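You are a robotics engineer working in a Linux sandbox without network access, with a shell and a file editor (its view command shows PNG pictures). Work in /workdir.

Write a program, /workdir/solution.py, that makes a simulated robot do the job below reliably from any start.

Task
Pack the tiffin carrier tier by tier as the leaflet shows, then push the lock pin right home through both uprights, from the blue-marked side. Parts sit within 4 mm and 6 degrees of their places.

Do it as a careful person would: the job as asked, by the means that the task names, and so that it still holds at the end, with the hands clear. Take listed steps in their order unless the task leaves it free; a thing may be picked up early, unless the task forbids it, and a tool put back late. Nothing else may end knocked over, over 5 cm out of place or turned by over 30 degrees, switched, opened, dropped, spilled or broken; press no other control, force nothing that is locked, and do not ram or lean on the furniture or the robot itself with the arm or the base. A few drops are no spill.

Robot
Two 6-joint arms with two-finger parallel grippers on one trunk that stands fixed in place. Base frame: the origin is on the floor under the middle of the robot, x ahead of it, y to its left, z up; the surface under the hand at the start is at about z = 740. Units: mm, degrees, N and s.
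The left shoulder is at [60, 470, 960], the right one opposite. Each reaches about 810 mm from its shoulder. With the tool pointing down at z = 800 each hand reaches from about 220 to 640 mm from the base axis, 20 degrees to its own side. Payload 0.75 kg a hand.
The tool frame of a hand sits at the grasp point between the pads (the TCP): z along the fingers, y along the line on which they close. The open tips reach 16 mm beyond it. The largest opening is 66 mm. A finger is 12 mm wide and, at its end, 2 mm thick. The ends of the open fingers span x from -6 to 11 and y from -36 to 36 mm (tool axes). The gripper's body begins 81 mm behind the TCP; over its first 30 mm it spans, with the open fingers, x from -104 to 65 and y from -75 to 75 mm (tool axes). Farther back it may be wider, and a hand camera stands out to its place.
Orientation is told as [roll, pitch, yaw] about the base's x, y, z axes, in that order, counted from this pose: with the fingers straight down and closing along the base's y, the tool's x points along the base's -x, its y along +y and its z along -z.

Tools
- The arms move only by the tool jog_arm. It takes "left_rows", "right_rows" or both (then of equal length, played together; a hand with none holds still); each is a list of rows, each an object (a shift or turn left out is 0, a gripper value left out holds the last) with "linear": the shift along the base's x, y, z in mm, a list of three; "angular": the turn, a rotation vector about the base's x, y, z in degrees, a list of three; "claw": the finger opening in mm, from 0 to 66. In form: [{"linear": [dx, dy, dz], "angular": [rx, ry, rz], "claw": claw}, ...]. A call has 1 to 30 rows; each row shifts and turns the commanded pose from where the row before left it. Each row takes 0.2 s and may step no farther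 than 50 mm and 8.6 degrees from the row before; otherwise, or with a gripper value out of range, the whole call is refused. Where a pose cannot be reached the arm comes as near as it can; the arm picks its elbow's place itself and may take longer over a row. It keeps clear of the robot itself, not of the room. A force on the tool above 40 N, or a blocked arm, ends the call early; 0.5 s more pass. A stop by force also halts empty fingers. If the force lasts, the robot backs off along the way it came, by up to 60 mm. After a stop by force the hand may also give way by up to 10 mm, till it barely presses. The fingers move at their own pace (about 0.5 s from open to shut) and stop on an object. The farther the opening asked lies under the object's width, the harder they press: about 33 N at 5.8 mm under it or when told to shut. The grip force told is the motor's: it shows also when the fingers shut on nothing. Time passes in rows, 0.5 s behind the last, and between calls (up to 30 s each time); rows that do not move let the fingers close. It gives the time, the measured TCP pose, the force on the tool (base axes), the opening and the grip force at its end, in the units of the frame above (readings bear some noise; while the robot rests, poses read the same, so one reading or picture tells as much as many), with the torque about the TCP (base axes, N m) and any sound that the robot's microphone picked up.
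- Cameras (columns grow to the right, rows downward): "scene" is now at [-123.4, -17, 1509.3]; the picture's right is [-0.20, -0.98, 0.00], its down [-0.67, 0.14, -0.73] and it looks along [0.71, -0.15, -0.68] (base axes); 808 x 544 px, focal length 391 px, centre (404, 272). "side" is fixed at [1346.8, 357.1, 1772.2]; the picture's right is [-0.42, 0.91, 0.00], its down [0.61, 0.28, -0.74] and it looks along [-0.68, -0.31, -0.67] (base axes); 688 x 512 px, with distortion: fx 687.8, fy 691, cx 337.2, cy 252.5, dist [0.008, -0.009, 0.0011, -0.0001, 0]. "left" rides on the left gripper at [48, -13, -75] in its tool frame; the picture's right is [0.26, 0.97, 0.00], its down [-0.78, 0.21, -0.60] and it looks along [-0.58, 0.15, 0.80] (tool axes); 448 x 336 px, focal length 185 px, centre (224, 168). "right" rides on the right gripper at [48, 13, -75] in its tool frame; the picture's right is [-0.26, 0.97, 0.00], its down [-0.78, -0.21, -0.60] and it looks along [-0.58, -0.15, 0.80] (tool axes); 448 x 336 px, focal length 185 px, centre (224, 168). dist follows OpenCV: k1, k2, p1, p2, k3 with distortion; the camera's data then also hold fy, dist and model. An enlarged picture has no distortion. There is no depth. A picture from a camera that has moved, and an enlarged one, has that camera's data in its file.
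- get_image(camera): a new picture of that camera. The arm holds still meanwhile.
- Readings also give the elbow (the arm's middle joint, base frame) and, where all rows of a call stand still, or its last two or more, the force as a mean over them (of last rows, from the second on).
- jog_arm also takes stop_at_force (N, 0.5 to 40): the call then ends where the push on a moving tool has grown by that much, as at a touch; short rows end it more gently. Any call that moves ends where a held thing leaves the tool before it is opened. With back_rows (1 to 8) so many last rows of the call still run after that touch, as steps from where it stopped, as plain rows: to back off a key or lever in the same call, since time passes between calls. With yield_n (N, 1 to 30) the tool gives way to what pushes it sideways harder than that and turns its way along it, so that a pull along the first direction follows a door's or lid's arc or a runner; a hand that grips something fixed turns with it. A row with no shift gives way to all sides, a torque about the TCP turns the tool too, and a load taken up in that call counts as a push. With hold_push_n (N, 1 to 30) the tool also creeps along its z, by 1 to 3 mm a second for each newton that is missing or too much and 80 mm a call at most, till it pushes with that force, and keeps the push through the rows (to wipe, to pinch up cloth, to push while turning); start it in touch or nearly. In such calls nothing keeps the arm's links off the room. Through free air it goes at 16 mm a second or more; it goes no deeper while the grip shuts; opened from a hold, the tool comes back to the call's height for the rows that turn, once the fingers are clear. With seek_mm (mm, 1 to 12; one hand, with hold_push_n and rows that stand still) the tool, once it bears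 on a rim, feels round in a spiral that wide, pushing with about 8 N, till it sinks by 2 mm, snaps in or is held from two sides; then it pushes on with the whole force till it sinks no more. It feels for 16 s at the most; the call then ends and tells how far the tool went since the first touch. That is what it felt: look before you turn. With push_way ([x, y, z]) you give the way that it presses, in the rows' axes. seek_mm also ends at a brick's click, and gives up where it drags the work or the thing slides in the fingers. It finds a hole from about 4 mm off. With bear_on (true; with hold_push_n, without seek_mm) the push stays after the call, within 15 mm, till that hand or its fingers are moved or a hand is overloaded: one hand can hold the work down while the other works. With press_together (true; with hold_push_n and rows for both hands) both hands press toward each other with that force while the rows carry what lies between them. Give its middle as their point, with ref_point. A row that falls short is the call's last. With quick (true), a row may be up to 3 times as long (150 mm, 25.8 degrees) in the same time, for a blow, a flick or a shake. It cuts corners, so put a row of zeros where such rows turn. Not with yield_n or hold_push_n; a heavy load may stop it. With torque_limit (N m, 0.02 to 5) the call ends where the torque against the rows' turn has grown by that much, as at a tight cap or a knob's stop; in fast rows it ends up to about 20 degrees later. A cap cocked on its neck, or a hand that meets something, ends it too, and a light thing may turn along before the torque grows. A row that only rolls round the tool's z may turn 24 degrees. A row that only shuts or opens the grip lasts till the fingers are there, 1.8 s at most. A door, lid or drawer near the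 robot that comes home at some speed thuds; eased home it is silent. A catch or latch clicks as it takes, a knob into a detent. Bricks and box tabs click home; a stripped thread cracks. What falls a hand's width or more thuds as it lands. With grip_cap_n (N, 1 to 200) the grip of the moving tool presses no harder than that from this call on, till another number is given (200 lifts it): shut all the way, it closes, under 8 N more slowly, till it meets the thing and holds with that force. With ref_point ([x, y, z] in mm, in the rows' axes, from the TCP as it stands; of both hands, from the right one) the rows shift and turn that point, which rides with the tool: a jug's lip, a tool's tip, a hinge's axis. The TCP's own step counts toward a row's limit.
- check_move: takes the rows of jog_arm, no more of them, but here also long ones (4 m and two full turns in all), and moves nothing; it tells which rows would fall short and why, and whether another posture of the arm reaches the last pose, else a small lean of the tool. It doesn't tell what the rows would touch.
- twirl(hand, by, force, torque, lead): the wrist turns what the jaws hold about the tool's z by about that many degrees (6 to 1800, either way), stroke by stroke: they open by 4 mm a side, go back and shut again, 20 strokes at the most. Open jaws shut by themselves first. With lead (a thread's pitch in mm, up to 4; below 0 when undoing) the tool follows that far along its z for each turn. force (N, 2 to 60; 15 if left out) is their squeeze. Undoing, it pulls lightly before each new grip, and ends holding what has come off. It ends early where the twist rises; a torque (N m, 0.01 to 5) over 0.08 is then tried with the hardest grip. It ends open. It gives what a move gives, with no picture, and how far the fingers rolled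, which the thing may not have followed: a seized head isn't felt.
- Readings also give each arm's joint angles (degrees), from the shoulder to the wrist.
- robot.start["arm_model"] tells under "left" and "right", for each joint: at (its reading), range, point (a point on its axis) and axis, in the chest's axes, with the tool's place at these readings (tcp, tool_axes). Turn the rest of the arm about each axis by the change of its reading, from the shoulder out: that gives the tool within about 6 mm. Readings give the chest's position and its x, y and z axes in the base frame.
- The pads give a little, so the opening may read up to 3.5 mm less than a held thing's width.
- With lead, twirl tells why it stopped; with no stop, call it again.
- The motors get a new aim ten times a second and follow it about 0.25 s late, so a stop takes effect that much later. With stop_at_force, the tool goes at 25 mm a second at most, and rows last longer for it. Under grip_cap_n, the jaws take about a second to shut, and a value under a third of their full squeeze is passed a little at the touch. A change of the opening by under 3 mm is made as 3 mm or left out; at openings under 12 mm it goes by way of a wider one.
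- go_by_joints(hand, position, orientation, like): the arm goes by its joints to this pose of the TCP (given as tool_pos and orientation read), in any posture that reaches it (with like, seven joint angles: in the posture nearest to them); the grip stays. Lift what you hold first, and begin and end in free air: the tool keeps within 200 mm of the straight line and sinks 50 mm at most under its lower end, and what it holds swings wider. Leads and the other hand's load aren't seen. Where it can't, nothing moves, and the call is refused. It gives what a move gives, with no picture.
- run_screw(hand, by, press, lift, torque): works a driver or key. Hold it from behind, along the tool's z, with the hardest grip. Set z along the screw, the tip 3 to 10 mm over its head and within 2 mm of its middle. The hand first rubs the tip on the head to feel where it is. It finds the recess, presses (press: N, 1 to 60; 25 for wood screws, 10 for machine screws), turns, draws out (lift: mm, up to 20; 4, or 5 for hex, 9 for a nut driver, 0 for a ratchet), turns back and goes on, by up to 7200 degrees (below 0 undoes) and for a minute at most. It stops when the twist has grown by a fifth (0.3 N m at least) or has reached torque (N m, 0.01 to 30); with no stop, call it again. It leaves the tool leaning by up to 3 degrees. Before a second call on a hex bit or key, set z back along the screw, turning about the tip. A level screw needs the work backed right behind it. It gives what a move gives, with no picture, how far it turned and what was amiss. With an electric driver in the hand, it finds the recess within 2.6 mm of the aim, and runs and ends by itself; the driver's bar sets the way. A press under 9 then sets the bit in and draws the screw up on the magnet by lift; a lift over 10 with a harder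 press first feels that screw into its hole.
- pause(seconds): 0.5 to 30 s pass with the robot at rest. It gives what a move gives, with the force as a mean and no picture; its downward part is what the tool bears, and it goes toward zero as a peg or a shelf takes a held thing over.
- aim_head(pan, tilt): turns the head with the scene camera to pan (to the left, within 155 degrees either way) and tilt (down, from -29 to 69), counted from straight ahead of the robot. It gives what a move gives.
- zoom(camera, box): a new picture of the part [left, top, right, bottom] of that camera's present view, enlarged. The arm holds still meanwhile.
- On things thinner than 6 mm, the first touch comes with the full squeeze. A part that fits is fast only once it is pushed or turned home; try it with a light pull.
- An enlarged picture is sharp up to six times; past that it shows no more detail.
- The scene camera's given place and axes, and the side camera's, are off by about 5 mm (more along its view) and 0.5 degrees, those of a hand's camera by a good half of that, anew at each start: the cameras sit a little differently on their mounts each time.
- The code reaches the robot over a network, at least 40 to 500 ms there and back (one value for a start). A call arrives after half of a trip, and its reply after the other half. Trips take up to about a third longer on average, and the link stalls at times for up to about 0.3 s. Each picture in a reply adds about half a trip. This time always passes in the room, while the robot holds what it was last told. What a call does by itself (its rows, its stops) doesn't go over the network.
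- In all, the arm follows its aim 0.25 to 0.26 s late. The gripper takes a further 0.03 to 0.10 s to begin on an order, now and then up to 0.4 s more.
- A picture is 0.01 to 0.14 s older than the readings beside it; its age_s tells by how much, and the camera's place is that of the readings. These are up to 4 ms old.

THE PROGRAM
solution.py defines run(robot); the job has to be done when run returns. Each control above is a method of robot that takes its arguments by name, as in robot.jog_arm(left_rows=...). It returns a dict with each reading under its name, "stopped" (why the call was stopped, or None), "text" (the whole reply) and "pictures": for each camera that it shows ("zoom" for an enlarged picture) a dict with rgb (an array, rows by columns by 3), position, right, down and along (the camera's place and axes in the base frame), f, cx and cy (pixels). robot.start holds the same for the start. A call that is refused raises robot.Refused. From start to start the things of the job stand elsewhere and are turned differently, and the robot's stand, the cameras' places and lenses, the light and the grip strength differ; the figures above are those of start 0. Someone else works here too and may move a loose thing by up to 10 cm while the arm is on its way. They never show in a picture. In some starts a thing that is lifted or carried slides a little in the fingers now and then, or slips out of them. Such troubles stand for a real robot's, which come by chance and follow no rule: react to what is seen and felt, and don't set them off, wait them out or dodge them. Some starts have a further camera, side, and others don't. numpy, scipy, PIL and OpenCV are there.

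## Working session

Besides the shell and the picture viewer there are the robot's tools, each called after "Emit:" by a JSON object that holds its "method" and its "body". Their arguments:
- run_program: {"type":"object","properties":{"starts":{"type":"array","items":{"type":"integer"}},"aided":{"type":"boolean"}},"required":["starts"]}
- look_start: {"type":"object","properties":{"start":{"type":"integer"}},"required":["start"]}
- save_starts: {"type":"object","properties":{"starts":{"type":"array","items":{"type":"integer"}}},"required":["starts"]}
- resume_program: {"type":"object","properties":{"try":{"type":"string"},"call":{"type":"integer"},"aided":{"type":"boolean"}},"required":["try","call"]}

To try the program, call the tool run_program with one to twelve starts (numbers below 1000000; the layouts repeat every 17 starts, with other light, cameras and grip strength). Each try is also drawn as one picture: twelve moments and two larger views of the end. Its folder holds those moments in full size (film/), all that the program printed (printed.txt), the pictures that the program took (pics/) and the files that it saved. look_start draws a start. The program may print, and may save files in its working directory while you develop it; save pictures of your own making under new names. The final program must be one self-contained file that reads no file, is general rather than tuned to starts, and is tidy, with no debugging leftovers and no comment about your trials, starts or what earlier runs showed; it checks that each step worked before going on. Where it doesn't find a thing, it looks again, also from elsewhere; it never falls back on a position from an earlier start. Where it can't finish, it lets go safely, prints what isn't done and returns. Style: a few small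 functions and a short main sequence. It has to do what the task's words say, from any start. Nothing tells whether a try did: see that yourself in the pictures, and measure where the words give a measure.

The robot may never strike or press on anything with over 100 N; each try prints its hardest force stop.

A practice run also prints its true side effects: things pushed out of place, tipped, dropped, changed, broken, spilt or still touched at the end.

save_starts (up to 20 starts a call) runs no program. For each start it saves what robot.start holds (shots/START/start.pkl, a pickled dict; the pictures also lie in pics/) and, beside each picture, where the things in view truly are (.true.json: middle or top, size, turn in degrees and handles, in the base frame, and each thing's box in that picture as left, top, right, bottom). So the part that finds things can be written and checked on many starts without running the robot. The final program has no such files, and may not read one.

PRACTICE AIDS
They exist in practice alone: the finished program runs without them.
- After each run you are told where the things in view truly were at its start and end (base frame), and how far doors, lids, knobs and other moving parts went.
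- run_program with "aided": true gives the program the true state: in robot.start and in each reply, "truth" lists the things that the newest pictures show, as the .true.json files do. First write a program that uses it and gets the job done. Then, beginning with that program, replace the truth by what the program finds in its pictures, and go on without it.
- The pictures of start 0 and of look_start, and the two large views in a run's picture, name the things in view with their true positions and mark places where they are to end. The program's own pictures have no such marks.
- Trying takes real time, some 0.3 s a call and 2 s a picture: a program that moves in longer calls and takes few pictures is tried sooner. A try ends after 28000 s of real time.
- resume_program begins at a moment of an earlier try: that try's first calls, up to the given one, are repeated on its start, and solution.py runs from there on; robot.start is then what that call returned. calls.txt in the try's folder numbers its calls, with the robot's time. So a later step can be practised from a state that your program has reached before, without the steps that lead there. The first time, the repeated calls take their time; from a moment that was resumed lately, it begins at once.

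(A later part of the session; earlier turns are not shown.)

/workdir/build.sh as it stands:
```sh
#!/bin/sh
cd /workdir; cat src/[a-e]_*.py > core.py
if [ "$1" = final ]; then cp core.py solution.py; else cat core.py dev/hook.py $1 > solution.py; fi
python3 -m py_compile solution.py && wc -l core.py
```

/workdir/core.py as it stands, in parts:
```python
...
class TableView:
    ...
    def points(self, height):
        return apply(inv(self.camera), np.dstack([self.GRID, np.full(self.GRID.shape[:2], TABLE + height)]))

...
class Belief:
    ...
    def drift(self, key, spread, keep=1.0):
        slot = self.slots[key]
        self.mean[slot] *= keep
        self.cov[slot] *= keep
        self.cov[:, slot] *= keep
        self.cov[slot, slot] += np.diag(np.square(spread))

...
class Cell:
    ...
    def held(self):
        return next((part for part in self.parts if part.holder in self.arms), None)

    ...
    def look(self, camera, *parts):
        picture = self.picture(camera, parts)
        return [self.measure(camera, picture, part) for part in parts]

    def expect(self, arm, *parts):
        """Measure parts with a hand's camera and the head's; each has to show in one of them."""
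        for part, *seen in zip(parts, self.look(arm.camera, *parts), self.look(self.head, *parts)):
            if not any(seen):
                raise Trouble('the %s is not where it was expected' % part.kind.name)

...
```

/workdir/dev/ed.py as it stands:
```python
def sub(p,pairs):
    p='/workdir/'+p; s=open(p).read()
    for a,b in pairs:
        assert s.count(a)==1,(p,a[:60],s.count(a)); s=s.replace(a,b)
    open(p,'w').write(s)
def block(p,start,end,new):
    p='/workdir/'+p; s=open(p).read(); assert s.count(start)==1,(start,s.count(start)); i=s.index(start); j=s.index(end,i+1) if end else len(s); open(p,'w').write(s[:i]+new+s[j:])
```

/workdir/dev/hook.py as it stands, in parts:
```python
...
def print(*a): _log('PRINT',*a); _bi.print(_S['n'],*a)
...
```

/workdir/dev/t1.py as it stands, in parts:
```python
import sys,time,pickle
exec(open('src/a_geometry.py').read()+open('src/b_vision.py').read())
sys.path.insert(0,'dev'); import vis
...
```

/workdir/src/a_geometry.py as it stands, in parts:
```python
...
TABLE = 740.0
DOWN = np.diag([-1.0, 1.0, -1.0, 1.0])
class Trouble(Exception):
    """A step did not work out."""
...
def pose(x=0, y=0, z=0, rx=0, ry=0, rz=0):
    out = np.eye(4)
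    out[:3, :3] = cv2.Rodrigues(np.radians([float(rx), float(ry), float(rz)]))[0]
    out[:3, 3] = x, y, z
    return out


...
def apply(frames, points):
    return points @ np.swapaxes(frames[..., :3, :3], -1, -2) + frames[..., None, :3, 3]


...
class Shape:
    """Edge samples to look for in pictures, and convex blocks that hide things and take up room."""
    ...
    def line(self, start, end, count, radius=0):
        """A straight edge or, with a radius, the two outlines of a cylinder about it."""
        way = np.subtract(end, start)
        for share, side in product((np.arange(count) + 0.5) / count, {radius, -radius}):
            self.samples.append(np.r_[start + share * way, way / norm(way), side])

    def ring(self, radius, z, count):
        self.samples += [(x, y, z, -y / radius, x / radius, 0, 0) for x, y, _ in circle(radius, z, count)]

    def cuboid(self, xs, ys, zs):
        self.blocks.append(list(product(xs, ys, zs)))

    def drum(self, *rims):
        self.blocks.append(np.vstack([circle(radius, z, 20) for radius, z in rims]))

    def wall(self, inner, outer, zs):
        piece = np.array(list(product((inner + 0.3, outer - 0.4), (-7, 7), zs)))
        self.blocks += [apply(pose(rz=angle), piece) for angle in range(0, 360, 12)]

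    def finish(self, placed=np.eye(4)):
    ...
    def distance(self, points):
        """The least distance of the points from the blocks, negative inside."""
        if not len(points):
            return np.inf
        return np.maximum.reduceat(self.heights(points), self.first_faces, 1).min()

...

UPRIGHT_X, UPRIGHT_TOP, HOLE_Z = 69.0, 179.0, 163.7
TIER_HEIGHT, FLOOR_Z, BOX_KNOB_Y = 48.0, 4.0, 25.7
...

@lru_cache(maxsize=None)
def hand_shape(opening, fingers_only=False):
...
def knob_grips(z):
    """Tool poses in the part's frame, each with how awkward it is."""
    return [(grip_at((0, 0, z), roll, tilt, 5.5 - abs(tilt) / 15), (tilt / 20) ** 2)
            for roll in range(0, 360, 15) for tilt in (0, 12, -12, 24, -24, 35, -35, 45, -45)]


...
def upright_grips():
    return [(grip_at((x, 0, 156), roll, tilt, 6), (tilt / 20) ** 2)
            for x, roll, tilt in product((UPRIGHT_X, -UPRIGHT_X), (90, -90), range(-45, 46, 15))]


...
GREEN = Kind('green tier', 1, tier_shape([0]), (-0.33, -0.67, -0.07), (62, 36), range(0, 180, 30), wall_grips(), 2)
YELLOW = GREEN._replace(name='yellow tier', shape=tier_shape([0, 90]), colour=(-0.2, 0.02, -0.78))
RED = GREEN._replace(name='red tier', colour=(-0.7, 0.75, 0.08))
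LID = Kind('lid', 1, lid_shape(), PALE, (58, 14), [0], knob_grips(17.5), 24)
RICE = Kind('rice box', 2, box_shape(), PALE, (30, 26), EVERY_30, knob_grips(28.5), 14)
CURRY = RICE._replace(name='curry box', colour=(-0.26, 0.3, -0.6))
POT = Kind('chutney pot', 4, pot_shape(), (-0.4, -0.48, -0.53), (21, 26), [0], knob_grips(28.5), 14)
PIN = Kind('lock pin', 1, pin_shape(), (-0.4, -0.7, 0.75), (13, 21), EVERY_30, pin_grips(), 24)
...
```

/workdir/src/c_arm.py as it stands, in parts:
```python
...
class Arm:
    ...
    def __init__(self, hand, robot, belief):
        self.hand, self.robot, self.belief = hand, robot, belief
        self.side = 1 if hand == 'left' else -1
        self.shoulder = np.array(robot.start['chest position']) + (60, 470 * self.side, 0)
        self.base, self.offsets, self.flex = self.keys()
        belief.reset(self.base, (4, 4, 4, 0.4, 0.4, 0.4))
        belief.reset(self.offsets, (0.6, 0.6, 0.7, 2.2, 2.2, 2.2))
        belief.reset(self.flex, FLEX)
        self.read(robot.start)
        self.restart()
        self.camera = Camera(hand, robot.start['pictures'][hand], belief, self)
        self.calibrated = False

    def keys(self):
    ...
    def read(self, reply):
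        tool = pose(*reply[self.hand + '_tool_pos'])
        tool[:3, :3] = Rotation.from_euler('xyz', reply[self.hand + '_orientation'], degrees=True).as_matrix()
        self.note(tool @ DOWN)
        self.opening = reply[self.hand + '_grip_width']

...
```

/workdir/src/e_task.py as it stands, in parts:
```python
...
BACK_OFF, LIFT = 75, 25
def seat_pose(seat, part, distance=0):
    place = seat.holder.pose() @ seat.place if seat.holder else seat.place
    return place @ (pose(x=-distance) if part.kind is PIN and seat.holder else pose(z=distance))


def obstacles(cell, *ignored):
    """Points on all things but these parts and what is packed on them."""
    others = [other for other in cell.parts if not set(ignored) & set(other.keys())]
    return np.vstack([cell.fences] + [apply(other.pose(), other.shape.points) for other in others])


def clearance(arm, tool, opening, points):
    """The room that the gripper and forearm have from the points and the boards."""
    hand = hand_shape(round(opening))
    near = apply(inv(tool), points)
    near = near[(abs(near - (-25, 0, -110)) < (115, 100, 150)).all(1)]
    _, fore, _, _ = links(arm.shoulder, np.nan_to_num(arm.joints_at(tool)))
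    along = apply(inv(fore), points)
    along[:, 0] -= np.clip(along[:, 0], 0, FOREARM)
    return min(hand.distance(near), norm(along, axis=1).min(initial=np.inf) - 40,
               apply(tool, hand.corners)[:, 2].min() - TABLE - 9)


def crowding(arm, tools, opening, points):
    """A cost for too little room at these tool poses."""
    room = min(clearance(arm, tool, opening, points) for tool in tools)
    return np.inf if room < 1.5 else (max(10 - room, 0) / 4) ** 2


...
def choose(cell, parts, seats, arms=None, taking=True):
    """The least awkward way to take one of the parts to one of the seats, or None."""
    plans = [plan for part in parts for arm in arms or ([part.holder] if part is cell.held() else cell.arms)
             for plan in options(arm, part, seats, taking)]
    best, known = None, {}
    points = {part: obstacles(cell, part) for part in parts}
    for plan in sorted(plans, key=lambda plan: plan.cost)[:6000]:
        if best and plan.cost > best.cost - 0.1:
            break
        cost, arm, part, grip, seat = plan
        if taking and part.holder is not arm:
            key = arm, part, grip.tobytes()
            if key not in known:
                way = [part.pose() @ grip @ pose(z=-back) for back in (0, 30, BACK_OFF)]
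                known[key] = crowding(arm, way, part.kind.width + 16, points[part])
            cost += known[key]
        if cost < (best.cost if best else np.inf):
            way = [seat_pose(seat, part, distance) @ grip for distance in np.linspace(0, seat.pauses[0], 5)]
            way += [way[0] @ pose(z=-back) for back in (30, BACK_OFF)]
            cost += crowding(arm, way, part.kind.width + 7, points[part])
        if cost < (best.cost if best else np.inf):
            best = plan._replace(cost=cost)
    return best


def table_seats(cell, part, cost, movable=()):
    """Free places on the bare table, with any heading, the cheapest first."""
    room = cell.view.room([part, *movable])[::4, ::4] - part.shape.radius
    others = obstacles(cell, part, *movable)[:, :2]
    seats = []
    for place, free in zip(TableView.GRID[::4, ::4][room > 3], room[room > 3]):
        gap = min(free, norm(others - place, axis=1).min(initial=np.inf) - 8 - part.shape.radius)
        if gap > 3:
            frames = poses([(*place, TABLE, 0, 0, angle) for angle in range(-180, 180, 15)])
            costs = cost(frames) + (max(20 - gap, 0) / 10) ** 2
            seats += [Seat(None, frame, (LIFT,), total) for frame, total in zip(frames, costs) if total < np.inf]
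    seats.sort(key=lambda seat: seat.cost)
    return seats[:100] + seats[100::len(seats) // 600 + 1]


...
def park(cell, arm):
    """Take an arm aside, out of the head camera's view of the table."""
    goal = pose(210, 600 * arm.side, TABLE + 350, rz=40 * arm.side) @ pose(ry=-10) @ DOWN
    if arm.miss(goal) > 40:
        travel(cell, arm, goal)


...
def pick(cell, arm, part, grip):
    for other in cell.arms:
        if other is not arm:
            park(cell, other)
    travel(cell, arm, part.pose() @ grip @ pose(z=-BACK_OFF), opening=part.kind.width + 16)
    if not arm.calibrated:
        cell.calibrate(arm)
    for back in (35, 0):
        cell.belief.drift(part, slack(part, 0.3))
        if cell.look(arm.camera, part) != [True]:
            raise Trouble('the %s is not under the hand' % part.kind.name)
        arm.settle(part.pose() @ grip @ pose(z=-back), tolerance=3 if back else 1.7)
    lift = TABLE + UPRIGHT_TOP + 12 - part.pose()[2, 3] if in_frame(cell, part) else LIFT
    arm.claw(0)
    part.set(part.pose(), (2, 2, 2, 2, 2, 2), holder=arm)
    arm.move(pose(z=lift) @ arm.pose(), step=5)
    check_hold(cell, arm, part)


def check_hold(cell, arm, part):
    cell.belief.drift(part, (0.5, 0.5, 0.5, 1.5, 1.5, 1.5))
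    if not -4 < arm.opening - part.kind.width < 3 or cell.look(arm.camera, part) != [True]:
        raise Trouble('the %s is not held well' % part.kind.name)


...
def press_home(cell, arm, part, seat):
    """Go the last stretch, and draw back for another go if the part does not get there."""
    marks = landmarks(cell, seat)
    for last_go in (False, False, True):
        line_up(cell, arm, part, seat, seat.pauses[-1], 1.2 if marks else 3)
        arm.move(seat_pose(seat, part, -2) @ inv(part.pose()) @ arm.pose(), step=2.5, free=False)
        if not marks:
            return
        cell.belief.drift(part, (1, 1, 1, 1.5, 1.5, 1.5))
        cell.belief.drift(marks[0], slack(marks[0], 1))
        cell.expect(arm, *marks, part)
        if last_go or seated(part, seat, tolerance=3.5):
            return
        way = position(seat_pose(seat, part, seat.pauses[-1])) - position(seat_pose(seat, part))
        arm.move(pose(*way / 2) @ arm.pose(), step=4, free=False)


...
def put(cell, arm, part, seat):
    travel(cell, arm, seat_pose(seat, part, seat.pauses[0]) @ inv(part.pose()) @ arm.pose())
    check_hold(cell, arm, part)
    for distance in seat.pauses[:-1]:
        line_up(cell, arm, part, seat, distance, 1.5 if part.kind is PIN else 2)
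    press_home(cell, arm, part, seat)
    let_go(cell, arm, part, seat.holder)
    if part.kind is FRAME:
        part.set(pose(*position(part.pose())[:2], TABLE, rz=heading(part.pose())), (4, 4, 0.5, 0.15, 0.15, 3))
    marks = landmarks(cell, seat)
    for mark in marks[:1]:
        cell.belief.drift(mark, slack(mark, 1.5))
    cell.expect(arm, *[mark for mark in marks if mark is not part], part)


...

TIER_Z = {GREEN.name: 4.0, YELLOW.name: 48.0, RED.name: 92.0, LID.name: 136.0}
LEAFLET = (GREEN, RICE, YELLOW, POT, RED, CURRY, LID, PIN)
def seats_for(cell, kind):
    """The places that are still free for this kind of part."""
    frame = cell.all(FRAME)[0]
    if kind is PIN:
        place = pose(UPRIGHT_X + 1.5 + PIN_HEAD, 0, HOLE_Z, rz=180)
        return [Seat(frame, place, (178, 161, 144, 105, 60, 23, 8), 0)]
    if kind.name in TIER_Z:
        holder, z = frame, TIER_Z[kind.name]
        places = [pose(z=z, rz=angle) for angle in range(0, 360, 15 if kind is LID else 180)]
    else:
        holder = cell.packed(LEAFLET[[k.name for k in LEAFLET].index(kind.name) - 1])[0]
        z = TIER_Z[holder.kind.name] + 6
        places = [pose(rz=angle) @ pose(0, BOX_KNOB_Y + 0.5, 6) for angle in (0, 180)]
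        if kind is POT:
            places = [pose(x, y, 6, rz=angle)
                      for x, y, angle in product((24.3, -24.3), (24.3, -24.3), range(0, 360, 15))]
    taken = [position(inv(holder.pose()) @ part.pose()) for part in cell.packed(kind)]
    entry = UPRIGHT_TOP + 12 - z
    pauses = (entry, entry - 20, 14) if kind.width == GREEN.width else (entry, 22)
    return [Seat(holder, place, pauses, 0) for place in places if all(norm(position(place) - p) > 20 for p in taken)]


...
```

```bash
cd /workdir/dev && python3 - <<'E'
from ed import *
G='src/a_geometry.py'
block(G,'UPRIGHT_X, UPRIGHT_TOP','@lru_cache','''UPRIGHT_X, UPRIGHT_TOP, HOLE_Z = 69.0, 179.0, 164.2
TIER_HEIGHT, FLOOR_Z, BOX_KNOB_Y = 48.0, 6.0, 25.8
PIN_HEAD, PIN_TIP = 13.0, 169.0
FINGER_X, FINGER_Z = 2.5, 16.4


def frame_shape():
    """The blue upright stands on the +x side."""
    shape = Shape()
    for radius, z in ((64, 3.7), (61, 8.5), (57.8, 8.5), (57, 3.7)):
        shape.ring(radius, z, 48)
    shape.drum((64, 0), (64, 3.7))
    shape.wall(57.8, 61, (3, 8.5))
    for end, side in product((1, -1), (1, -1)):
        faces = (end * (UPRIGHT_X - 1.5), end * (UPRIGHT_X + 1.5))
        outline = ((side * 9, 0), (side * 9, 171.5), (side * 4.2, UPRIGHT_TOP), (0, UPRIGHT_TOP))
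        for x in faces:
            shape.line((x, side * 9, 10), (x, side * 9, 171), 28)
            shape.line((x, *outline[1]), (x, *outline[2]), 4)
            shape.line((x, *outline[2]), (x, *outline[3]), 2)
            shape.line((x, side * 4.25, HOLE_Z - 4.25), (x, side * 4.25, HOLE_Z + 4.25), 4)
            shape.line((x, -4.25, HOLE_Z + side * 4.25), (x, 4.25, HOLE_Z + side * 4.25), 4)
        shape.blocks.append([(x, y, z) for x in faces for y, z in outline + ((-side, 0),)])
    return shape.finish()


def tier_shape(dividers):
    """The forks and the first divider lie along x."""
    shape = Shape()
    for radius, z, count in ((60, TIER_HEIGHT, 72), (57.9, TIER_HEIGHT, 72), (60, 4.8, 48), (57, FLOOR_Z, 48)):
        shape.ring(radius, z, count)
    shape.line((0, 0, 5), (0, 0, TIER_HEIGHT), 8, radius=60)
    shape.drum((55, 0), (58, FLOOR_Z))
    shape.wall(57.9, 60, (4.8, TIER_HEIGHT))
    for angle in dividers:
        for side in (0.8, -0.8):
            shape.line(*apply(pose(rz=angle), np.array([(-56, side, 20), (56, side, 20)])), 20)
        shape.blocks.append(apply(pose(rz=angle), np.array(list(product((-57, 57), (-0.8, 0.8), (0, 20))))))
    for end, side in product((1, -1), (1, -1)):
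        for y in (side * 10.2, side * 13.8):
            shape.line((end * 60, y, 38), (end * 76, y, 38), 5)
            shape.line((end * 60, y, 26), (end * 76, y, 26), 3)
            shape.line((end * 76, y, 26), (end * 76, y, 38), 3)
        shape.cuboid((end * 59, end * 76), (side * 10.2, side * 13.8), (26, 38))
    return shape.finish()


def with_knob(shape, foot, bulge, top):
    """Add a knob with these three rims, each a radius and a height."""
    for rim in (foot, bulge, top):
        shape.ring(*rim, int(bulge[0] * 2))
    shape.line((0, 0, foot[1]), (0, 0, bulge[1]), 5, radius=(foot[0] + bulge[0]) / 2)
    shape.drum(foot, bulge, top)
    return shape.finish()


def box_shape():
    """The knob stands on the z axis and the round side faces +y."""
    shape = Shape()
    angle = np.radians(np.linspace(3, 177, 13))
    outline = np.c_[55 * np.cos(angle), 55 * np.sin(angle) - BOX_KNOB_Y]
    for z, share in ((21, 4), (17.8, 2), (3.5, 1)):
        for i in range(len(outline)):
            shape.line((*outline[i - 1], z), (*outline[i], z), share if i else 8 * share)
    shape.blocks.append([(*corner, z) for corner in outline for z in (3.5, 21)])
    return with_knob(shape, (6.45, 21), (7.4, 31.7), (6, 34))


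def pot_shape():
    shape = Shape()
    for radius, z, count in ((20.9, 20.9, 48), (21, 17.9, 32), (20.8, 3.3, 16)):
        shape.ring(radius, z, count)
    shape.line((0, 0, 4), (0, 0, 18), 4, radius=20.9)
    shape.drum((20.8, 3.3), (21, 20.9))
    return with_knob(shape, (6.45, 20.9), (7.45, 31.8), (6, 34))


def lid_shape():
    shape = Shape()
    shape.ring(60, 5.1, 96)
    shape.drum((54, 0), (60, 5.1), (12, 7))
    return with_knob(shape, (11.5, 7), (13, 23), (11.7, 26))


def pin_shape():
    """The middle of the head is the origin and the tip lies on the +x side."""
    shape = Shape()
    shape.line((0, 0, PIN_HEAD), (0, 0, PIN_TIP - 6), 40, radius=2.9)
    shape.line((0, 0, 3 - PIN_HEAD), (0, 0, PIN_HEAD - 3), 10, radius=12)
    for radius, z, count in ((9, -PIN_HEAD, 24), (9, PIN_HEAD, 24), (1, PIN_TIP, 8)):
        shape.ring(radius, z, count)
    shape.drum((9, -PIN_HEAD), (12, 3 - PIN_HEAD), (12, PIN_HEAD - 3), (9, PIN_HEAD))
    shape.drum((2.9, PIN_HEAD), (2.9, PIN_TIP - 6), (1, PIN_TIP))
    return shape.finish(pose(ry=90))


''')
sub(G,[("roll, tilt, 6), (tilt / 20) ** 2)","roll, tilt, 8 + abs(tilt) / 5), (tilt / 20) ** 2)"),
("knob_grips(17.5), 24)","knob_grips(19), 26)"),("EVERY_30, knob_grips(28.5), 14)","EVERY_30, knob_grips(29), 15)"),("[0], knob_grips(28.5), 14)","[0], knob_grips(29), 15)")])
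T='src/e_task.py'
sub(T,[("""    return min(hand.distance(near), norm(along, axis=1).min(initial=np.inf) - 40,
               apply(tool, hand.corners)[:, 2].min() - TABLE - 9)
""","""    return min(hand.distance(near), norm(along, axis=1).min(initial=np.inf) - 40,
               apply(tool, hand.corners[hand.corners[:, 2] < 0])[:, 2].min() - TABLE - 9)
"""),
("TIER_Z = {GREEN.name: 4.0, YELLOW.name: 48.0, RED.name: 92.0, LID.name: 136.0}","TIER_Z = {GREEN.name: 4.0, YELLOW.name: 47.0, RED.name: 90.0, LID.name: 133.0}"),
("z = TIER_Z[holder.kind.name] + 6","z = TIER_Z[holder.kind.name] + FLOOR_Z"),("BOX_KNOB_Y + 0.5, 6)","BOX_KNOB_Y + 0.3, FLOOR_Z)"),("pose(x, y, 6, rz","pose(x, y, FLOOR_Z, rz"),
("product((24.3, -24.3), (24.3, -24.3),","product((24, -24), (24, -24),"),
("(178, 161, 144, 105, 60, 23, 8)","(178, 159, 147, 100, 50, 21, 9)"),
("1.5 if part.kind is PIN else 2)","1.0 if part.kind is PIN and distance in (159, 21) else 2)"),
("seat_pose(seat, part, -2) @","seat_pose(seat, part, -4 if part.kind is PIN and marks else -2.5) @"),
("""    if not -4 < arm.opening - part.kind.width < 3 or cell.look(arm.camera, part) != [True]:
        raise Trouble('the %s is not held well' % part.kind.name)
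""","""    if arm.opening < max(1, part.kind.width - 5):
        raise Trouble('the %s is not in the hand' % part.kind.name)
    if cell.look(arm.camera, part) != [True]:
        cell.belief.drift(part, (4, 4, 4, 8, 8, 8))
        cell.expect(arm, part)
"""),
("""    lift = TABLE + UPRIGHT_TOP""","""    arm.origin = pose(z=LIFT) @ arm.pose()
    lift = TABLE + UPRIGHT_TOP""")])
block(T,'    best, known = None, {}','def table_seats','''    points = {part: obstacles(cell, part) for part in parts}
    best, known = None, {}

    def crowded(arm, part, tools, spare):
        key = arm, part, spare, (tools[0].round(2) + 0).tobytes()
        if key not in known:
            tools = tools + [tools[0] @ pose(z=-back) for back in (30, BACK_OFF)]
            known[key] = crowding(arm, tools, part.kind.width + spare, points[part])
        return known[key]

    for plan in sorted(plans, key=lambda plan: plan.cost):
        cost, arm, part, grip, seat = plan
        if best and cost > best.cost - 0.1:
            break
        if taking and part.holder is not arm:
            cost += crowded(arm, part, [part.pose() @ grip], 16)
        if cost < (best.cost if best else np.inf):
            ends = (seat_pose(seat, part, distance) @ grip for distance in (0, seat.pauses[0]))
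            cost += crowded(arm, part, list(np.linspace(*ends, 5)), 7)
        if cost < (best.cost if best else np.inf):
            best = plan._replace(cost=cost)
    return best


''')
sub(T,[("""    room = min(clearance(arm, tool, opening, points) for tool in tools)
    return np.inf if room < 1.5 else (max(10 - room, 0) / 4) ** 2
""","""    room = 10
    for tool in tools:
        room = min(room, clearance(arm, tool, opening, points))
        if room < 2:
            return np.inf
    return ((10 - room) / 3.5) ** 2
"""),
("""    \"\"\"Take an arm aside, out of the head camera's view of the table.\"\"\"
    goal = pose(210, 600 * arm.side, TABLE + 350, rz=40 * arm.side) @ pose(ry=-10) @ DOWN
""","""    \"\"\"Take an arm out of the head camera's way; with a load, to just above where that came from.\"\"\"
    goal = pose(210, 600 * arm.side, TABLE + 350, rz=40 * arm.side) @ pose(ry=-10) @ DOWN
    if cell.held() and cell.held().holder is arm:
        goal = arm.origin
""")])
sub('src/c_arm.py',[("        self.calibrated = False\n","        self.calibrated, self.origin = False, None\n")])
E
cd ..; ./build.sh; cat > dev/sum.py <<'E'
import sys,glob,re
for d in sorted(glob.glob('/workdir/runs/%s_*'%sys.argv[1]),key=lambda d:int(d.split('start')[1])):
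    try: L=open(d+'/log.txt').read().split('\n')
    except Exception as e: print(d,e); continue
    print('==',d[14:],L[-2][:60])
    for l in L:
        if 'PRINT' in l or 'Error' in l or 'SEATED' in l and 'False' in l or 'TEXT' in l: print('   ',re.sub(r' TRUE.*|; the commanded.*','',l)[:150])
E
```

```text
1351 core.py
```

Emit:
{"method": "run_program", "body": {"starts": [2,3,4,5,6,7,8,9], "aided": true}}

```text
start 2: the program ran to its end; ended at 418 s after 305 calls; force stops 0; side effects: none; picture: runs/017_start2/film.png
truly, at the start (base frame, mm): tiffin frame middle [487.0, -76.0, 829.0], turned -170.0 degrees; green tier middle [419.0, 157.0, 773.0], turned 161.0 degrees; rice box middle [580.0, -254.0, 766.0], turned -87.0 degrees; rice box middle [651.0, -510.0, 757.0], turned 26.0 degrees; yellow tier middle [397.0, 417.0, 770.0], turned 0.0 degrees; chutney pot middle [349.0, -90.0, 757.0], turned -45.0 degrees; chutney pot middle [425.0, -297.0, 766.0], turned -87.0 degrees; chutney pot middle [429.0, -368.0, 766.0], turned -87.0 degrees; chutney pot middle [623.0, -147.0, 757.0], turned 97.0 degrees; red tier middle [624.0, 279.0, 772.0], turned 173.0 degrees; curry box middle [500.0, -259.0, 766.0], turned -87.0 degrees; curry box middle [395.0, -506.0, 761.0], turned -155.0 degrees; tiffin lid middle [590.0, 140.0, 762.0], turned -90.0 degrees; lock pin middle [363.0, -338.0, 761.0], turned 95.0 degrees; tier board middle [471.0, 234.0, 744.0], turned -97.0 degrees; pot board middle [475.0, -330.0, 750.0], turned -87.0 degrees
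truly, at the end (base frame, mm): tiffin frame middle [363.0, 11.0, 829.0], turned -120.0 degrees; green tier middle [363.0, 12.0, 768.0], turned -120.0 degrees; rice box middle [521.0, -113.0, 757.0], turned -150.0 degrees; rice box middle [340.0, 26.0, 767.0], turned 60.0 degrees; yellow tier middle [397.0, 417.0, 770.0], turned 0.0 degrees; chutney pot middle [507.0, -538.0, 757.0], turned -149.0 degrees; chutney pot middle [425.0, -297.0, 766.0], turned -87.0 degrees; chutney pot middle [429.0, -368.0, 766.0], turned -87.0 degrees; chutney pot middle [623.0, -147.0, 757.0], turned 97.0 degrees; red tier middle [624.0, 279.0, 772.0], turned 173.0 degrees; curry box middle [500.0, -259.0, 766.0], turned -87.0 degrees; curry box middle [395.0, -506.0, 761.0], turned -155.0 degrees; tiffin lid middle [590.0, 140.0, 762.0], turned -90.0 degrees; lock pin middle [363.0, -338.0, 761.0], turned 95.0 degrees
251 Looking again: the place of the rice box is out of reach
266 Looking again: the place of the rice box is out of reach
279 Looking again: the place of the rice box is out of reach
292 Looking again: the place of the rice box is out of reach
^^^^^^^^
  File "solution.py", line 1335, in persist
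    raise Trouble('out of tries')
<run_path>.Trouble: out of tries

start 3: the program ran to its end; ended at 181 s after 113 calls; force stops 1, the hardest at 41 N; side effects: tiffin tier0 is still touched; picture: runs/017_start3/film.png
truly, at the start (base frame, mm): tiffin frame middle [490.0, -77.0, 829.0], turned 11.0 degrees; green tier middle [452.0, 177.0, 773.0], turned 47.0 degrees; rice box middle [634.0, -54.0, 757.0], turned 85.0 degrees; rice box middle [655.0, -413.0, 762.0], turned -174.0 degrees; yellow tier middle [446.0, 323.0, 773.0], turned -43.0 degrees; chutney pot middle [631.0, -324.0, 762.0], turned -22.0 degrees; chutney pot middle [427.0, -284.0, 766.0], turned -90.0 degrees; chutney pot middle [440.0, -344.0, 766.0], turned -2.0 degrees; chutney pot middle [665.0, -219.0, 757.0], turned 62.0 degrees; red tier middle [592.0, 329.0, 773.0], turned 47.0 degrees; curry box middle [504.0, -251.0, 766.0], turned -90.0 degrees; curry box middle [464.0, -516.0, 757.0], turned -28.0 degrees; tiffin lid middle [598.0, 182.0, 762.0], turned -88.0 degrees; lock pin middle [363.0, -322.0, 761.0], turned 91.0 degrees; tier board middle [522.0, 253.0, 744.0], turned -88.0 degrees; pot board middle [475.0, -320.0, 750.0], turned -90.0 degrees
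truly, at the end (base frame, mm): tiffin frame middle [489.0, 111.0, 849.0], turned 43.0 degrees; green tier middle [473.0, 145.0, 899.0], turned 41.0 degrees; rice box middle [634.0, -54.0, 757.0], turned 85.0 degrees; rice box middle [655.0, -413.0, 762.0], turned -174.0 degrees; yellow tier middle [446.0, 323.0, 773.0], turned -43.0 degrees; chutney pot middle [631.0, -324.0, 762.0], turned -22.0 degrees; chutney pot middle [427.0, -284.0, 766.0], turned -90.0 degrees; chutney pot middle [440.0, -344.0, 766.0], turned -2.0 degrees; chutney pot middle [665.0, -219.0, 757.0], turned 62.0 degrees; red tier middle [592.0, 329.0, 773.0], turned 47.0 degrees; curry box middle [504.0, -251.0, 766.0], turned -90.0 degrees; curry box middle [464.0, -516.0, 757.0], turned -28.0 degrees; tiffin lid middle [598.0, 183.0, 762.0], turned -88.0 degrees; lock pin middle [363.0, -322.0, 761.0], turned 91.0 degrees; tier board middle [522.0, 253.0, 744.0], turned -88.0 degrees; tiffin leaflet middle [819.0, -81.0, 873.0], turned -86.0 degrees
109 Looking again: the frame is not where it was expected
on the tool passed its limit at 41 N (the readings are from after the stop); the commanded pose is now the measured one

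start 4: the program ran to its end; ended at 1340 s after 787 calls; force stops 0; side effects: none; picture: runs/017_start4/film.png
truly, at the start (base frame, mm): tiffin frame middle [405.0, 74.0, 829.0], turned -103.0 degrees; green tier middle [304.0, 262.0, 772.0], turned -85.0 degrees; rice box middle [581.0, 95.0, 757.0], turned 94.0 degrees; rice box middle [531.0, -347.0, 761.0], turned -123.0 degrees; yellow tier middle [352.0, 483.0, 773.0], turned -45.0 degrees; chutney pot middle [283.0, 15.0, 757.0], turned -102.0 degrees; chutney pot middle [367.0, -111.0, 766.0], turned -137.0 degrees; chutney pot middle [399.0, -209.0, 766.0], turned 36.0 degrees; chutney pot middle [666.0, -265.0, 757.0], turned 12.0 degrees; red tier middle [498.0, 483.0, 773.0], turned 45.0 degrees; curry box middle [454.0, -101.0, 766.0], turned -90.0 degrees; curry box middle [370.0, -391.0, 757.0], turned -166.0 degrees; tiffin lid middle [498.0, 337.0, 762.0], turned -90.0 degrees; lock pin middle [313.0, -172.0, 761.0], turned 92.0 degrees; tier board middle [425.0, 410.0, 744.0], turned -90.0 degrees; pot board middle [425.0, -170.0, 750.0], turned -90.0 degrees
truly, at the end (base frame, mm): tiffin frame middle [305.0, 43.0, 829.0], turned -120.0 degrees; green tier middle [306.0, 43.0, 768.0], turned -119.0 degrees; rice box middle [282.0, 56.0, 767.0], turned 61.0 degrees; rice box middle [330.0, 28.0, 767.0], turned -119.0 degrees; yellow tier middle [305.0, 42.0, 811.0], turned -119.0 degrees; chutney pot middle [272.0, 31.0, 810.0], turned 72.0 degrees; chutney pot middle [337.0, 53.0, 810.0], turned -135.0 degrees; chutney pot middle [296.0, 74.0, 810.0], turned 81.0 degrees; chutney pot middle [314.0, 11.0, 810.0], turned -49.0 degrees; red tier middle [306.0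, 42.0, 854.0], turned -120.0 degrees; curry box middle [332.0, 30.0, 853.0], turned -120.0 degrees; curry box middle [281.0, 54.0, 853.0], turned 61.0 degrees; tiffin lid middle [307.0, 41.0, 886.0], turned -133.0 degrees; lock pin middle [313.0, -172.0, 761.0], turned 91.0 degrees
584 Looking again: the lid is not seated
643 Looking again: the lid is not seated
696 Looking again: the lid is not seated
730 Looking again: the lid is not seated
781 Looking again: the lid is not seated
^^^^^^^^
  File "solution.py", line 1335, in persist
    raise Trouble('out of tries')
<run_path>.Trouble: out of tries

start 5: the program ran to its end; ended at 1122 s after 765 calls; force stops 0; side effects: none; picture: runs/017_start5/film.png
truly, at the start (base frame, mm): tiffin frame middle [457.0, 74.0, 829.0], turned -19.0 degrees; green tier middle [360.0, 295.0, 773.0], turned 42.0 degrees; rice box middle [623.0, 105.0, 757.0], turned -74.0 degrees; rice box middle [689.0, -343.0, 757.0], turned 141.0 degrees; yellow tier middle [368.0, 440.0, 773.0], turned -48.0 degrees; chutney pot middle [316.0, -75.0, 757.0], turned -37.0 degrees; chutney pot middle [435.0, -169.0, 766.0], turned -88.0 degrees; chutney pot middle [437.0, -241.0, 766.0], turned -88.0 degrees; chutney pot middle [490.0, -448.0, 757.0], turned 171.0 degrees; red tier middle [514.0, 432.0, 773.0], turned 42.0 degrees; curry box middle [512.0, -133.0, 766.0], turned -89.0 degrees; curry box middle [528.0, -328.0, 766.0], turned 66.0 degrees; tiffin lid middle [506.0, 286.0, 762.0], turned -93.0 degrees; lock pin middle [372.0, -208.0, 761.0], turned 94.0 degrees; pot board middle [484.0, -203.0, 750.0], turned -88.0 degrees; tier board middle [437.0, 363.0, 744.0], turned -93.0 degrees
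truly, at the end (base frame, mm): tiffin frame middle [356.0, 7.0, 829.0], turned -120.0 degrees; green tier middle [357.0, 5.0, 768.0], turned -120.0 degrees; rice box middle [383.0, -10.0, 767.0], turned -119.0 degrees; rice box middle [332.0, 19.0, 767.0], turned 60.0 degrees; yellow tier middle [356.0, 5.0, 811.0], turned -120.0 degrees; chutney pot middle [366.0, -28.0, 810.0], turned -23.0 degrees; chutney pot middle [325.0, -3.0, 810.0], turned 167.0 degrees; chutney pot middle [347.0, 39.0, 810.0], turned -44.0 degrees; chutney pot middle [389.0, 13.0, 810.0], turned -159.0 degrees; red tier middle [356.0, 4.0, 854.0], turned -120.0 degrees; curry box middle [382.0, -9.0, 853.0], turned -119.0 degrees; curry box middle [330.0, 21.0, 853.0], turned 60.0 degrees; tiffin lid middle [356.0, 3.0, 886.0], turned -117.0 degrees; lock pin middle [372.0, -208.0, 761.0], turned 93.0 degrees
579 Looking again: the lid is not seated
640 Looking again: the lid is not seated
690 Looking again: the lid is not seated
736 Looking again: the lid is not seated
754 Looking again: the lid is not in the hand
^^^^^^^^
  File "solution.py", line 1335, in persist
    raise Trouble('out of tries')
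<run_path>.Trouble: out of tries

start 6: the program ran to its end; ended at 618 s after 321 calls; force stops 0; side effects: tiffin rice0 is still touched; picture: runs/017_start6/film.png
truly, at the start (base frame, mm): tiffin frame middle [512.0, 30.0, 829.0], turned 62.0 degrees; green tier middle [347.0, 286.0, 773.0], turned 42.0 degrees; rice box middle [534.0, -151.0, 766.0], turned -90.0 degrees; rice box middle [636.0, -326.0, 757.0], turned 0.0 degrees; yellow tier middle [355.0, 431.0, 773.0], turned -48.0 degrees; chutney pot middle [346.0, -71.0, 762.0], turned 166.0 degrees; chutney pot middle [377.0, -184.0, 766.0], turned -90.0 degrees; chutney pot middle [377.0, -256.0, 766.0], turned -90.0 degrees; chutney pot middle [403.0, -426.0, 757.0], turned 97.0 degrees; red tier middle [501.0, 423.0, 773.0], turned 42.0 degrees; curry box middle [454.0, -151.0, 766.0], turned -90.0 degrees; curry box middle [508.0, -393.0, 763.0], turned 84.0 degrees; tiffin lid middle [542.0, 215.0, 762.0], turned -107.0 degrees; lock pin middle [313.0, -222.0, 761.0], turned 93.0 degrees; pot board middle [425.0, -220.0, 750.0], turned -90.0 degrees; tier board middle [424.0, 354.0, 744.0], turned -93.0 degrees
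truly, at the end (base frame, mm): tiffin frame middle [314.0, 14.0, 829.0], turned -105.0 degrees; green tier middle [315.0, 15.0, 768.0], turned -105.0 degrees; rice box middle [293.0, -447.0, 785.0], turned -114.0 degrees; rice box middle [344.0, 9.0, 767.0], turned -105.0 degrees; yellow tier middle [355.0, 431.0, 773.0], turned -48.0 degrees; chutney pot middle [475.0, -465.0, 757.0], turned 30.0 degrees; chutney pot middle [377.0, -184.0, 766.0], turned -90.0 degrees; chutney pot middle [377.0, -256.0, 766.0], turned -90.0 degrees; chutney pot middle [403.0, -426.0, 757.0], turned 97.0 degrees; red tier middle [501.0, 423.0, 773.0], turned 42.0 degrees; curry box middle [454.0, -151.0, 766.0], turned -90.0 degrees; curry box middle [508.0, -393.0, 763.0], turned 84.0 degrees; tiffin lid middle [542.0, 215.0, 762.0], turned -107.0 degrees; lock pin middle [313.0, -222.0, 761.0], turned 90.0 degrees; pot board middle [425.0, -220.0, 750.0], turned -90.0 degrees
151 Looking again: the right arm cannot reach that far
171 Looking again: the right arm was stopped: stopped in row 3 (right hand): the held thing left the tool; the commanded pose is now the measured one
221 Looking again: no rice box is in sight
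240 Looking again: no rice box is in sight
257 Looking again: no rice box is in sight
306 Looking again: the frame is not where it was expected
^^^^^^^^
  File "solution.py", line 1335, in persist
    raise Trouble('out of tries')
<run_path>.Trouble: out of tries

start 7: the program ran to its end; ended at 507 s after 343 calls; force stops 0; side effects: tiffin rice0 is still touched; picture: runs/017_start7/film.png
truly, at the start (base frame, mm): tiffin frame middle [547.0, -54.0, 829.0], turned 81.0 degrees; green tier middle [402.0, 187.0, 773.0], turned 45.0 degrees; rice box middle [633.0, -288.0, 764.0], turned -4.0 degrees; rice box middle [597.0, -379.0, 766.0], turned -25.0 degrees; yellow tier middle [402.0, 333.0, 773.0], turned -45.0 degrees; chutney pot middle [602.0, -176.0, 764.0], turned -120.0 degrees; chutney pot middle [427.0, -284.0, 766.0], turned -90.0 degrees; chutney pot middle [471.0, -351.0, 766.0], turned -155.0 degrees; chutney pot middle [378.0, -503.0, 757.0], turned 81.0 degrees; red tier middle [548.0, 333.0, 773.0], turned 45.0 degrees; curry box middle [504.0, -251.0, 766.0], turned -90.0 degrees; curry box middle [493.0, -501.0, 762.0], turned -87.0 degrees; tiffin lid middle [548.0, 187.0, 762.0], turned -90.0 degrees; lock pin middle [363.0, -322.0, 761.0], turned 87.0 degrees; pot board middle [475.0, -320.0, 750.0], turned -90.0 degrees; tier board middle [475.0, 260.0, 744.0], turned -90.0 degrees
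truly, at the end (base frame, mm): tiffin frame middle [394.0, -33.0, 829.0], turned -134.0 degrees; green tier middle [394.0, -34.0, 768.0], turned -134.0 degrees; rice box middle [632.0, -306.0, 785.0], turned 3.0 degrees; rice box middle [373.0, -11.0, 767.0], turned 45.0 degrees; yellow tier middle [402.0, 333.0, 773.0], turned -45.0 degrees; chutney pot middle [602.0, -176.0, 764.0], turned -120.0 degrees; chutney pot middle [427.0, -284.0, 766.0], turned -90.0 degrees; chutney pot middle [471.0, -351.0, 766.0], turned -155.0 degrees; chutney pot middle [378.0, -503.0, 757.0], turned 81.0 degrees; red tier middle [548.0, 333.0, 773.0], turned 45.0 degrees; curry box middle [504.0, -251.0, 766.0], turned -90.0 degrees; curry box middle [493.0, -501.0, 762.0], turned -87.0 degrees; tiffin lid middle [548.0, 187.0, 762.0], turned -90.0 degrees; lock pin middle [363.0, -322.0, 761.0], turned 90.0 degrees; pot board middle [475.0, -320.0, 750.0], turned -90.0 degrees; tiffin leaflet middle [834.0, -29.0, 873.0], turned -98.0 degrees
26 Looking again: the frame is not under the hand
58 Looking again: the right arm cannot reach that far
86 Looking again: the right arm cannot reach that far
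262 Looking again: the right arm cannot reach that far
278 Looking again: there is no way to move the rice box
291 Looking again: there is no way to move the rice box
304 Looking again: there is no way to move the rice box
317 Looking again: there is no way to move the rice box
330 Looking again: there is no way to move the rice box
^^^^^^^^
  File "solution.py", line 1335, in persist
    raise Trouble('out of tries')
<run_path>.Trouble: out of tries

start 8: the program ran to its end; ended at 1155 s after 739 calls; force stops 0; side effects: none; picture: runs/017_start8/film.png
truly, at the start (base frame, mm): tiffin frame middle [552.0, 30.0, 829.0], turned 98.0 degrees; green tier middle [393.0, 276.0, 773.0], turned 47.0 degrees; rice box middle [379.0, 32.0, 757.0], turned 50.0 degrees; rice box middle [608.0, -312.0, 766.0], turned -56.0 degrees; yellow tier middle [387.0, 422.0, 773.0], turned -43.0 degrees; chutney pot middle [298.0, -250.0, 757.0], turned -2.0 degrees; chutney pot middle [427.0, -184.0, 766.0], turned -90.0 degrees; chutney pot middle [465.0, -261.0, 766.0], turned -62.0 degrees; chutney pot middle [421.0, -418.0, 757.0], turned 4.0 degrees; red tier middle [533.0, 428.0, 773.0], turned 47.0 degrees; curry box middle [504.0, -151.0, 766.0], turned -90.0 degrees; curry box middle [532.0, -424.0, 757.0], turned 167.0 degrees; tiffin lid middle [539.0, 282.0, 762.0], turned -88.0 degrees; lock pin middle [363.0, -222.0, 761.0], turned 91.0 degrees; tier board middle [463.0, 352.0, 744.0], turned -88.0 degrees; pot board middle [475.0, -220.0, 750.0], turned -90.0 degrees
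truly, at the end (base frame, mm): tiffin frame middle [350.0, -10.0, 829.0], turned -150.0 degrees; green tier middle [351.0, -9.0, 768.0], turned 30.0 degrees; rice box middle [338.0, 16.0, 767.0], turned 30.0 degrees; rice box middle [367.0, -34.0, 767.0], turned -151.0 degrees; yellow tier middle [352.0, -9.0, 811.0], turned -150.0 degrees; chutney pot middle [344.0, -39.0, 810.0], turned -166.0 degrees; chutney pot middle [385.0, -15.0, 810.0], turned -120.0 degrees; chutney pot middle [320.0, 2.0, 810.0], turned 103.0 degrees; chutney pot middle [363.0, 24.0, 810.0], turned 29.0 degrees; red tier middle [353.0, -8.0, 854.0], turned -150.0 degrees; curry box middle [339.0, 19.0, 853.0], turned 30.0 degrees; curry box middle [369.0, -32.0, 853.0], turned -150.0 degrees; tiffin lid middle [354.0, -8.0, 886.0], turned -176.0 degrees; lock pin middle [363.0, -222.0, 761.0], turned 91.0 degrees
323 Looking again: the chutney pot is not seated
564 Looking again: the lid is not seated
615 Looking again: the lid is not seated
664 Looking again: the lid is not seated
700 Looking again: the lid is not seated
733 Looking again: the lid is not seated
^^^^^^^^
  File "solution.py", line 1335, in persist
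    raise Trouble('out of tries')
<run_path>.Trouble: out of tries

start 9: the program ran to its end; ended at 1032 s after 660 calls; force stops 0; side effects: none; picture: runs/017_start9/film.png
truly, at the start (base frame, mm): tiffin frame middle [453.0, -14.0, 829.0], turned 13.0 degrees; green tier middle [351.0, 189.0, 773.0], turned 43.0 degrees; rice box middle [563.0, -181.0, 766.0], turned 141.0 degrees; rice box middle [537.0, -369.0, 766.0], turned -87.0 degrees; yellow tier middle [355.0, 335.0, 773.0], turned -47.0 degrees; chutney pot middle [697.0, -396.0, 757.0], turned 24.0 degrees; chutney pot middle [375.0, -272.0, 766.0], turned -87.0 degrees; chutney pot middle [378.0, -344.0, 766.0], turned -87.0 degrees; chutney pot middle [378.0, -205.0, 766.0], turned 65.0 degrees; red tier middle [501.0, 331.0, 773.0], turned 43.0 degrees; curry box middle [450.0, -235.0, 766.0], turned -87.0 degrees; curry box middle [330.0, -503.0, 757.0], turned -175.0 degrees; tiffin lid middle [497.0, 184.0, 762.0], turned -92.0 degrees; lock pin middle [312.0, -313.0, 761.0], turned 95.0 degrees; pot board middle [424.0, -305.0, 750.0], turned -87.0 degrees; tier board middle [426.0, 260.0, 744.0], turned -92.0 degrees
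truly, at the end (base frame, mm): tiffin frame middle [304.0, -55.0, 829.0], turned -105.0 degrees; green tier middle [304.0, -54.0, 768.0], turned -105.0 degrees; rice box middle [277.0, -45.0, 767.0], turned 75.0 degrees; rice box middle [334.0, -62.0, 767.0], turned -105.0 degrees; yellow tier middle [304.0, -55.0, 811.0], turned -105.0 degrees; chutney pot middle [322.0, -84.0, 810.0], turned -36.0 degrees; chutney pot middle [334.0, -37.0, 810.0], turned -72.0 degrees; chutney pot middle [276.0, -72.0, 810.0], turned 138.0 degrees; chutney pot middle [288.0, -26.0, 810.0], turned 110.0 degrees; red tier middle [305.0, -55.0, 854.0], turned -105.0 degrees; curry box middle [335.0, -62.0, 853.0], turned -105.0 degrees; curry box middle [277.0, -46.0, 853.0], turned 75.0 degrees; tiffin lid middle [306.0, -55.0, 886.0], turned -59.0 degrees; lock pin middle [312.0, -313.0, 761.0], turned 93.0 degrees
495 Looking again: the lid is not seated
545 Looking again: the lid is not seated
581 Looking again: the lid is not seated
616 Looking again: the lid is not seated
654 Looking again: the lid is not seated
^^^^^^^^
  File "solution.py", line 1335, in persist
    raise Trouble('out of tries')
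<run_path>.Trouble: out of tries
```

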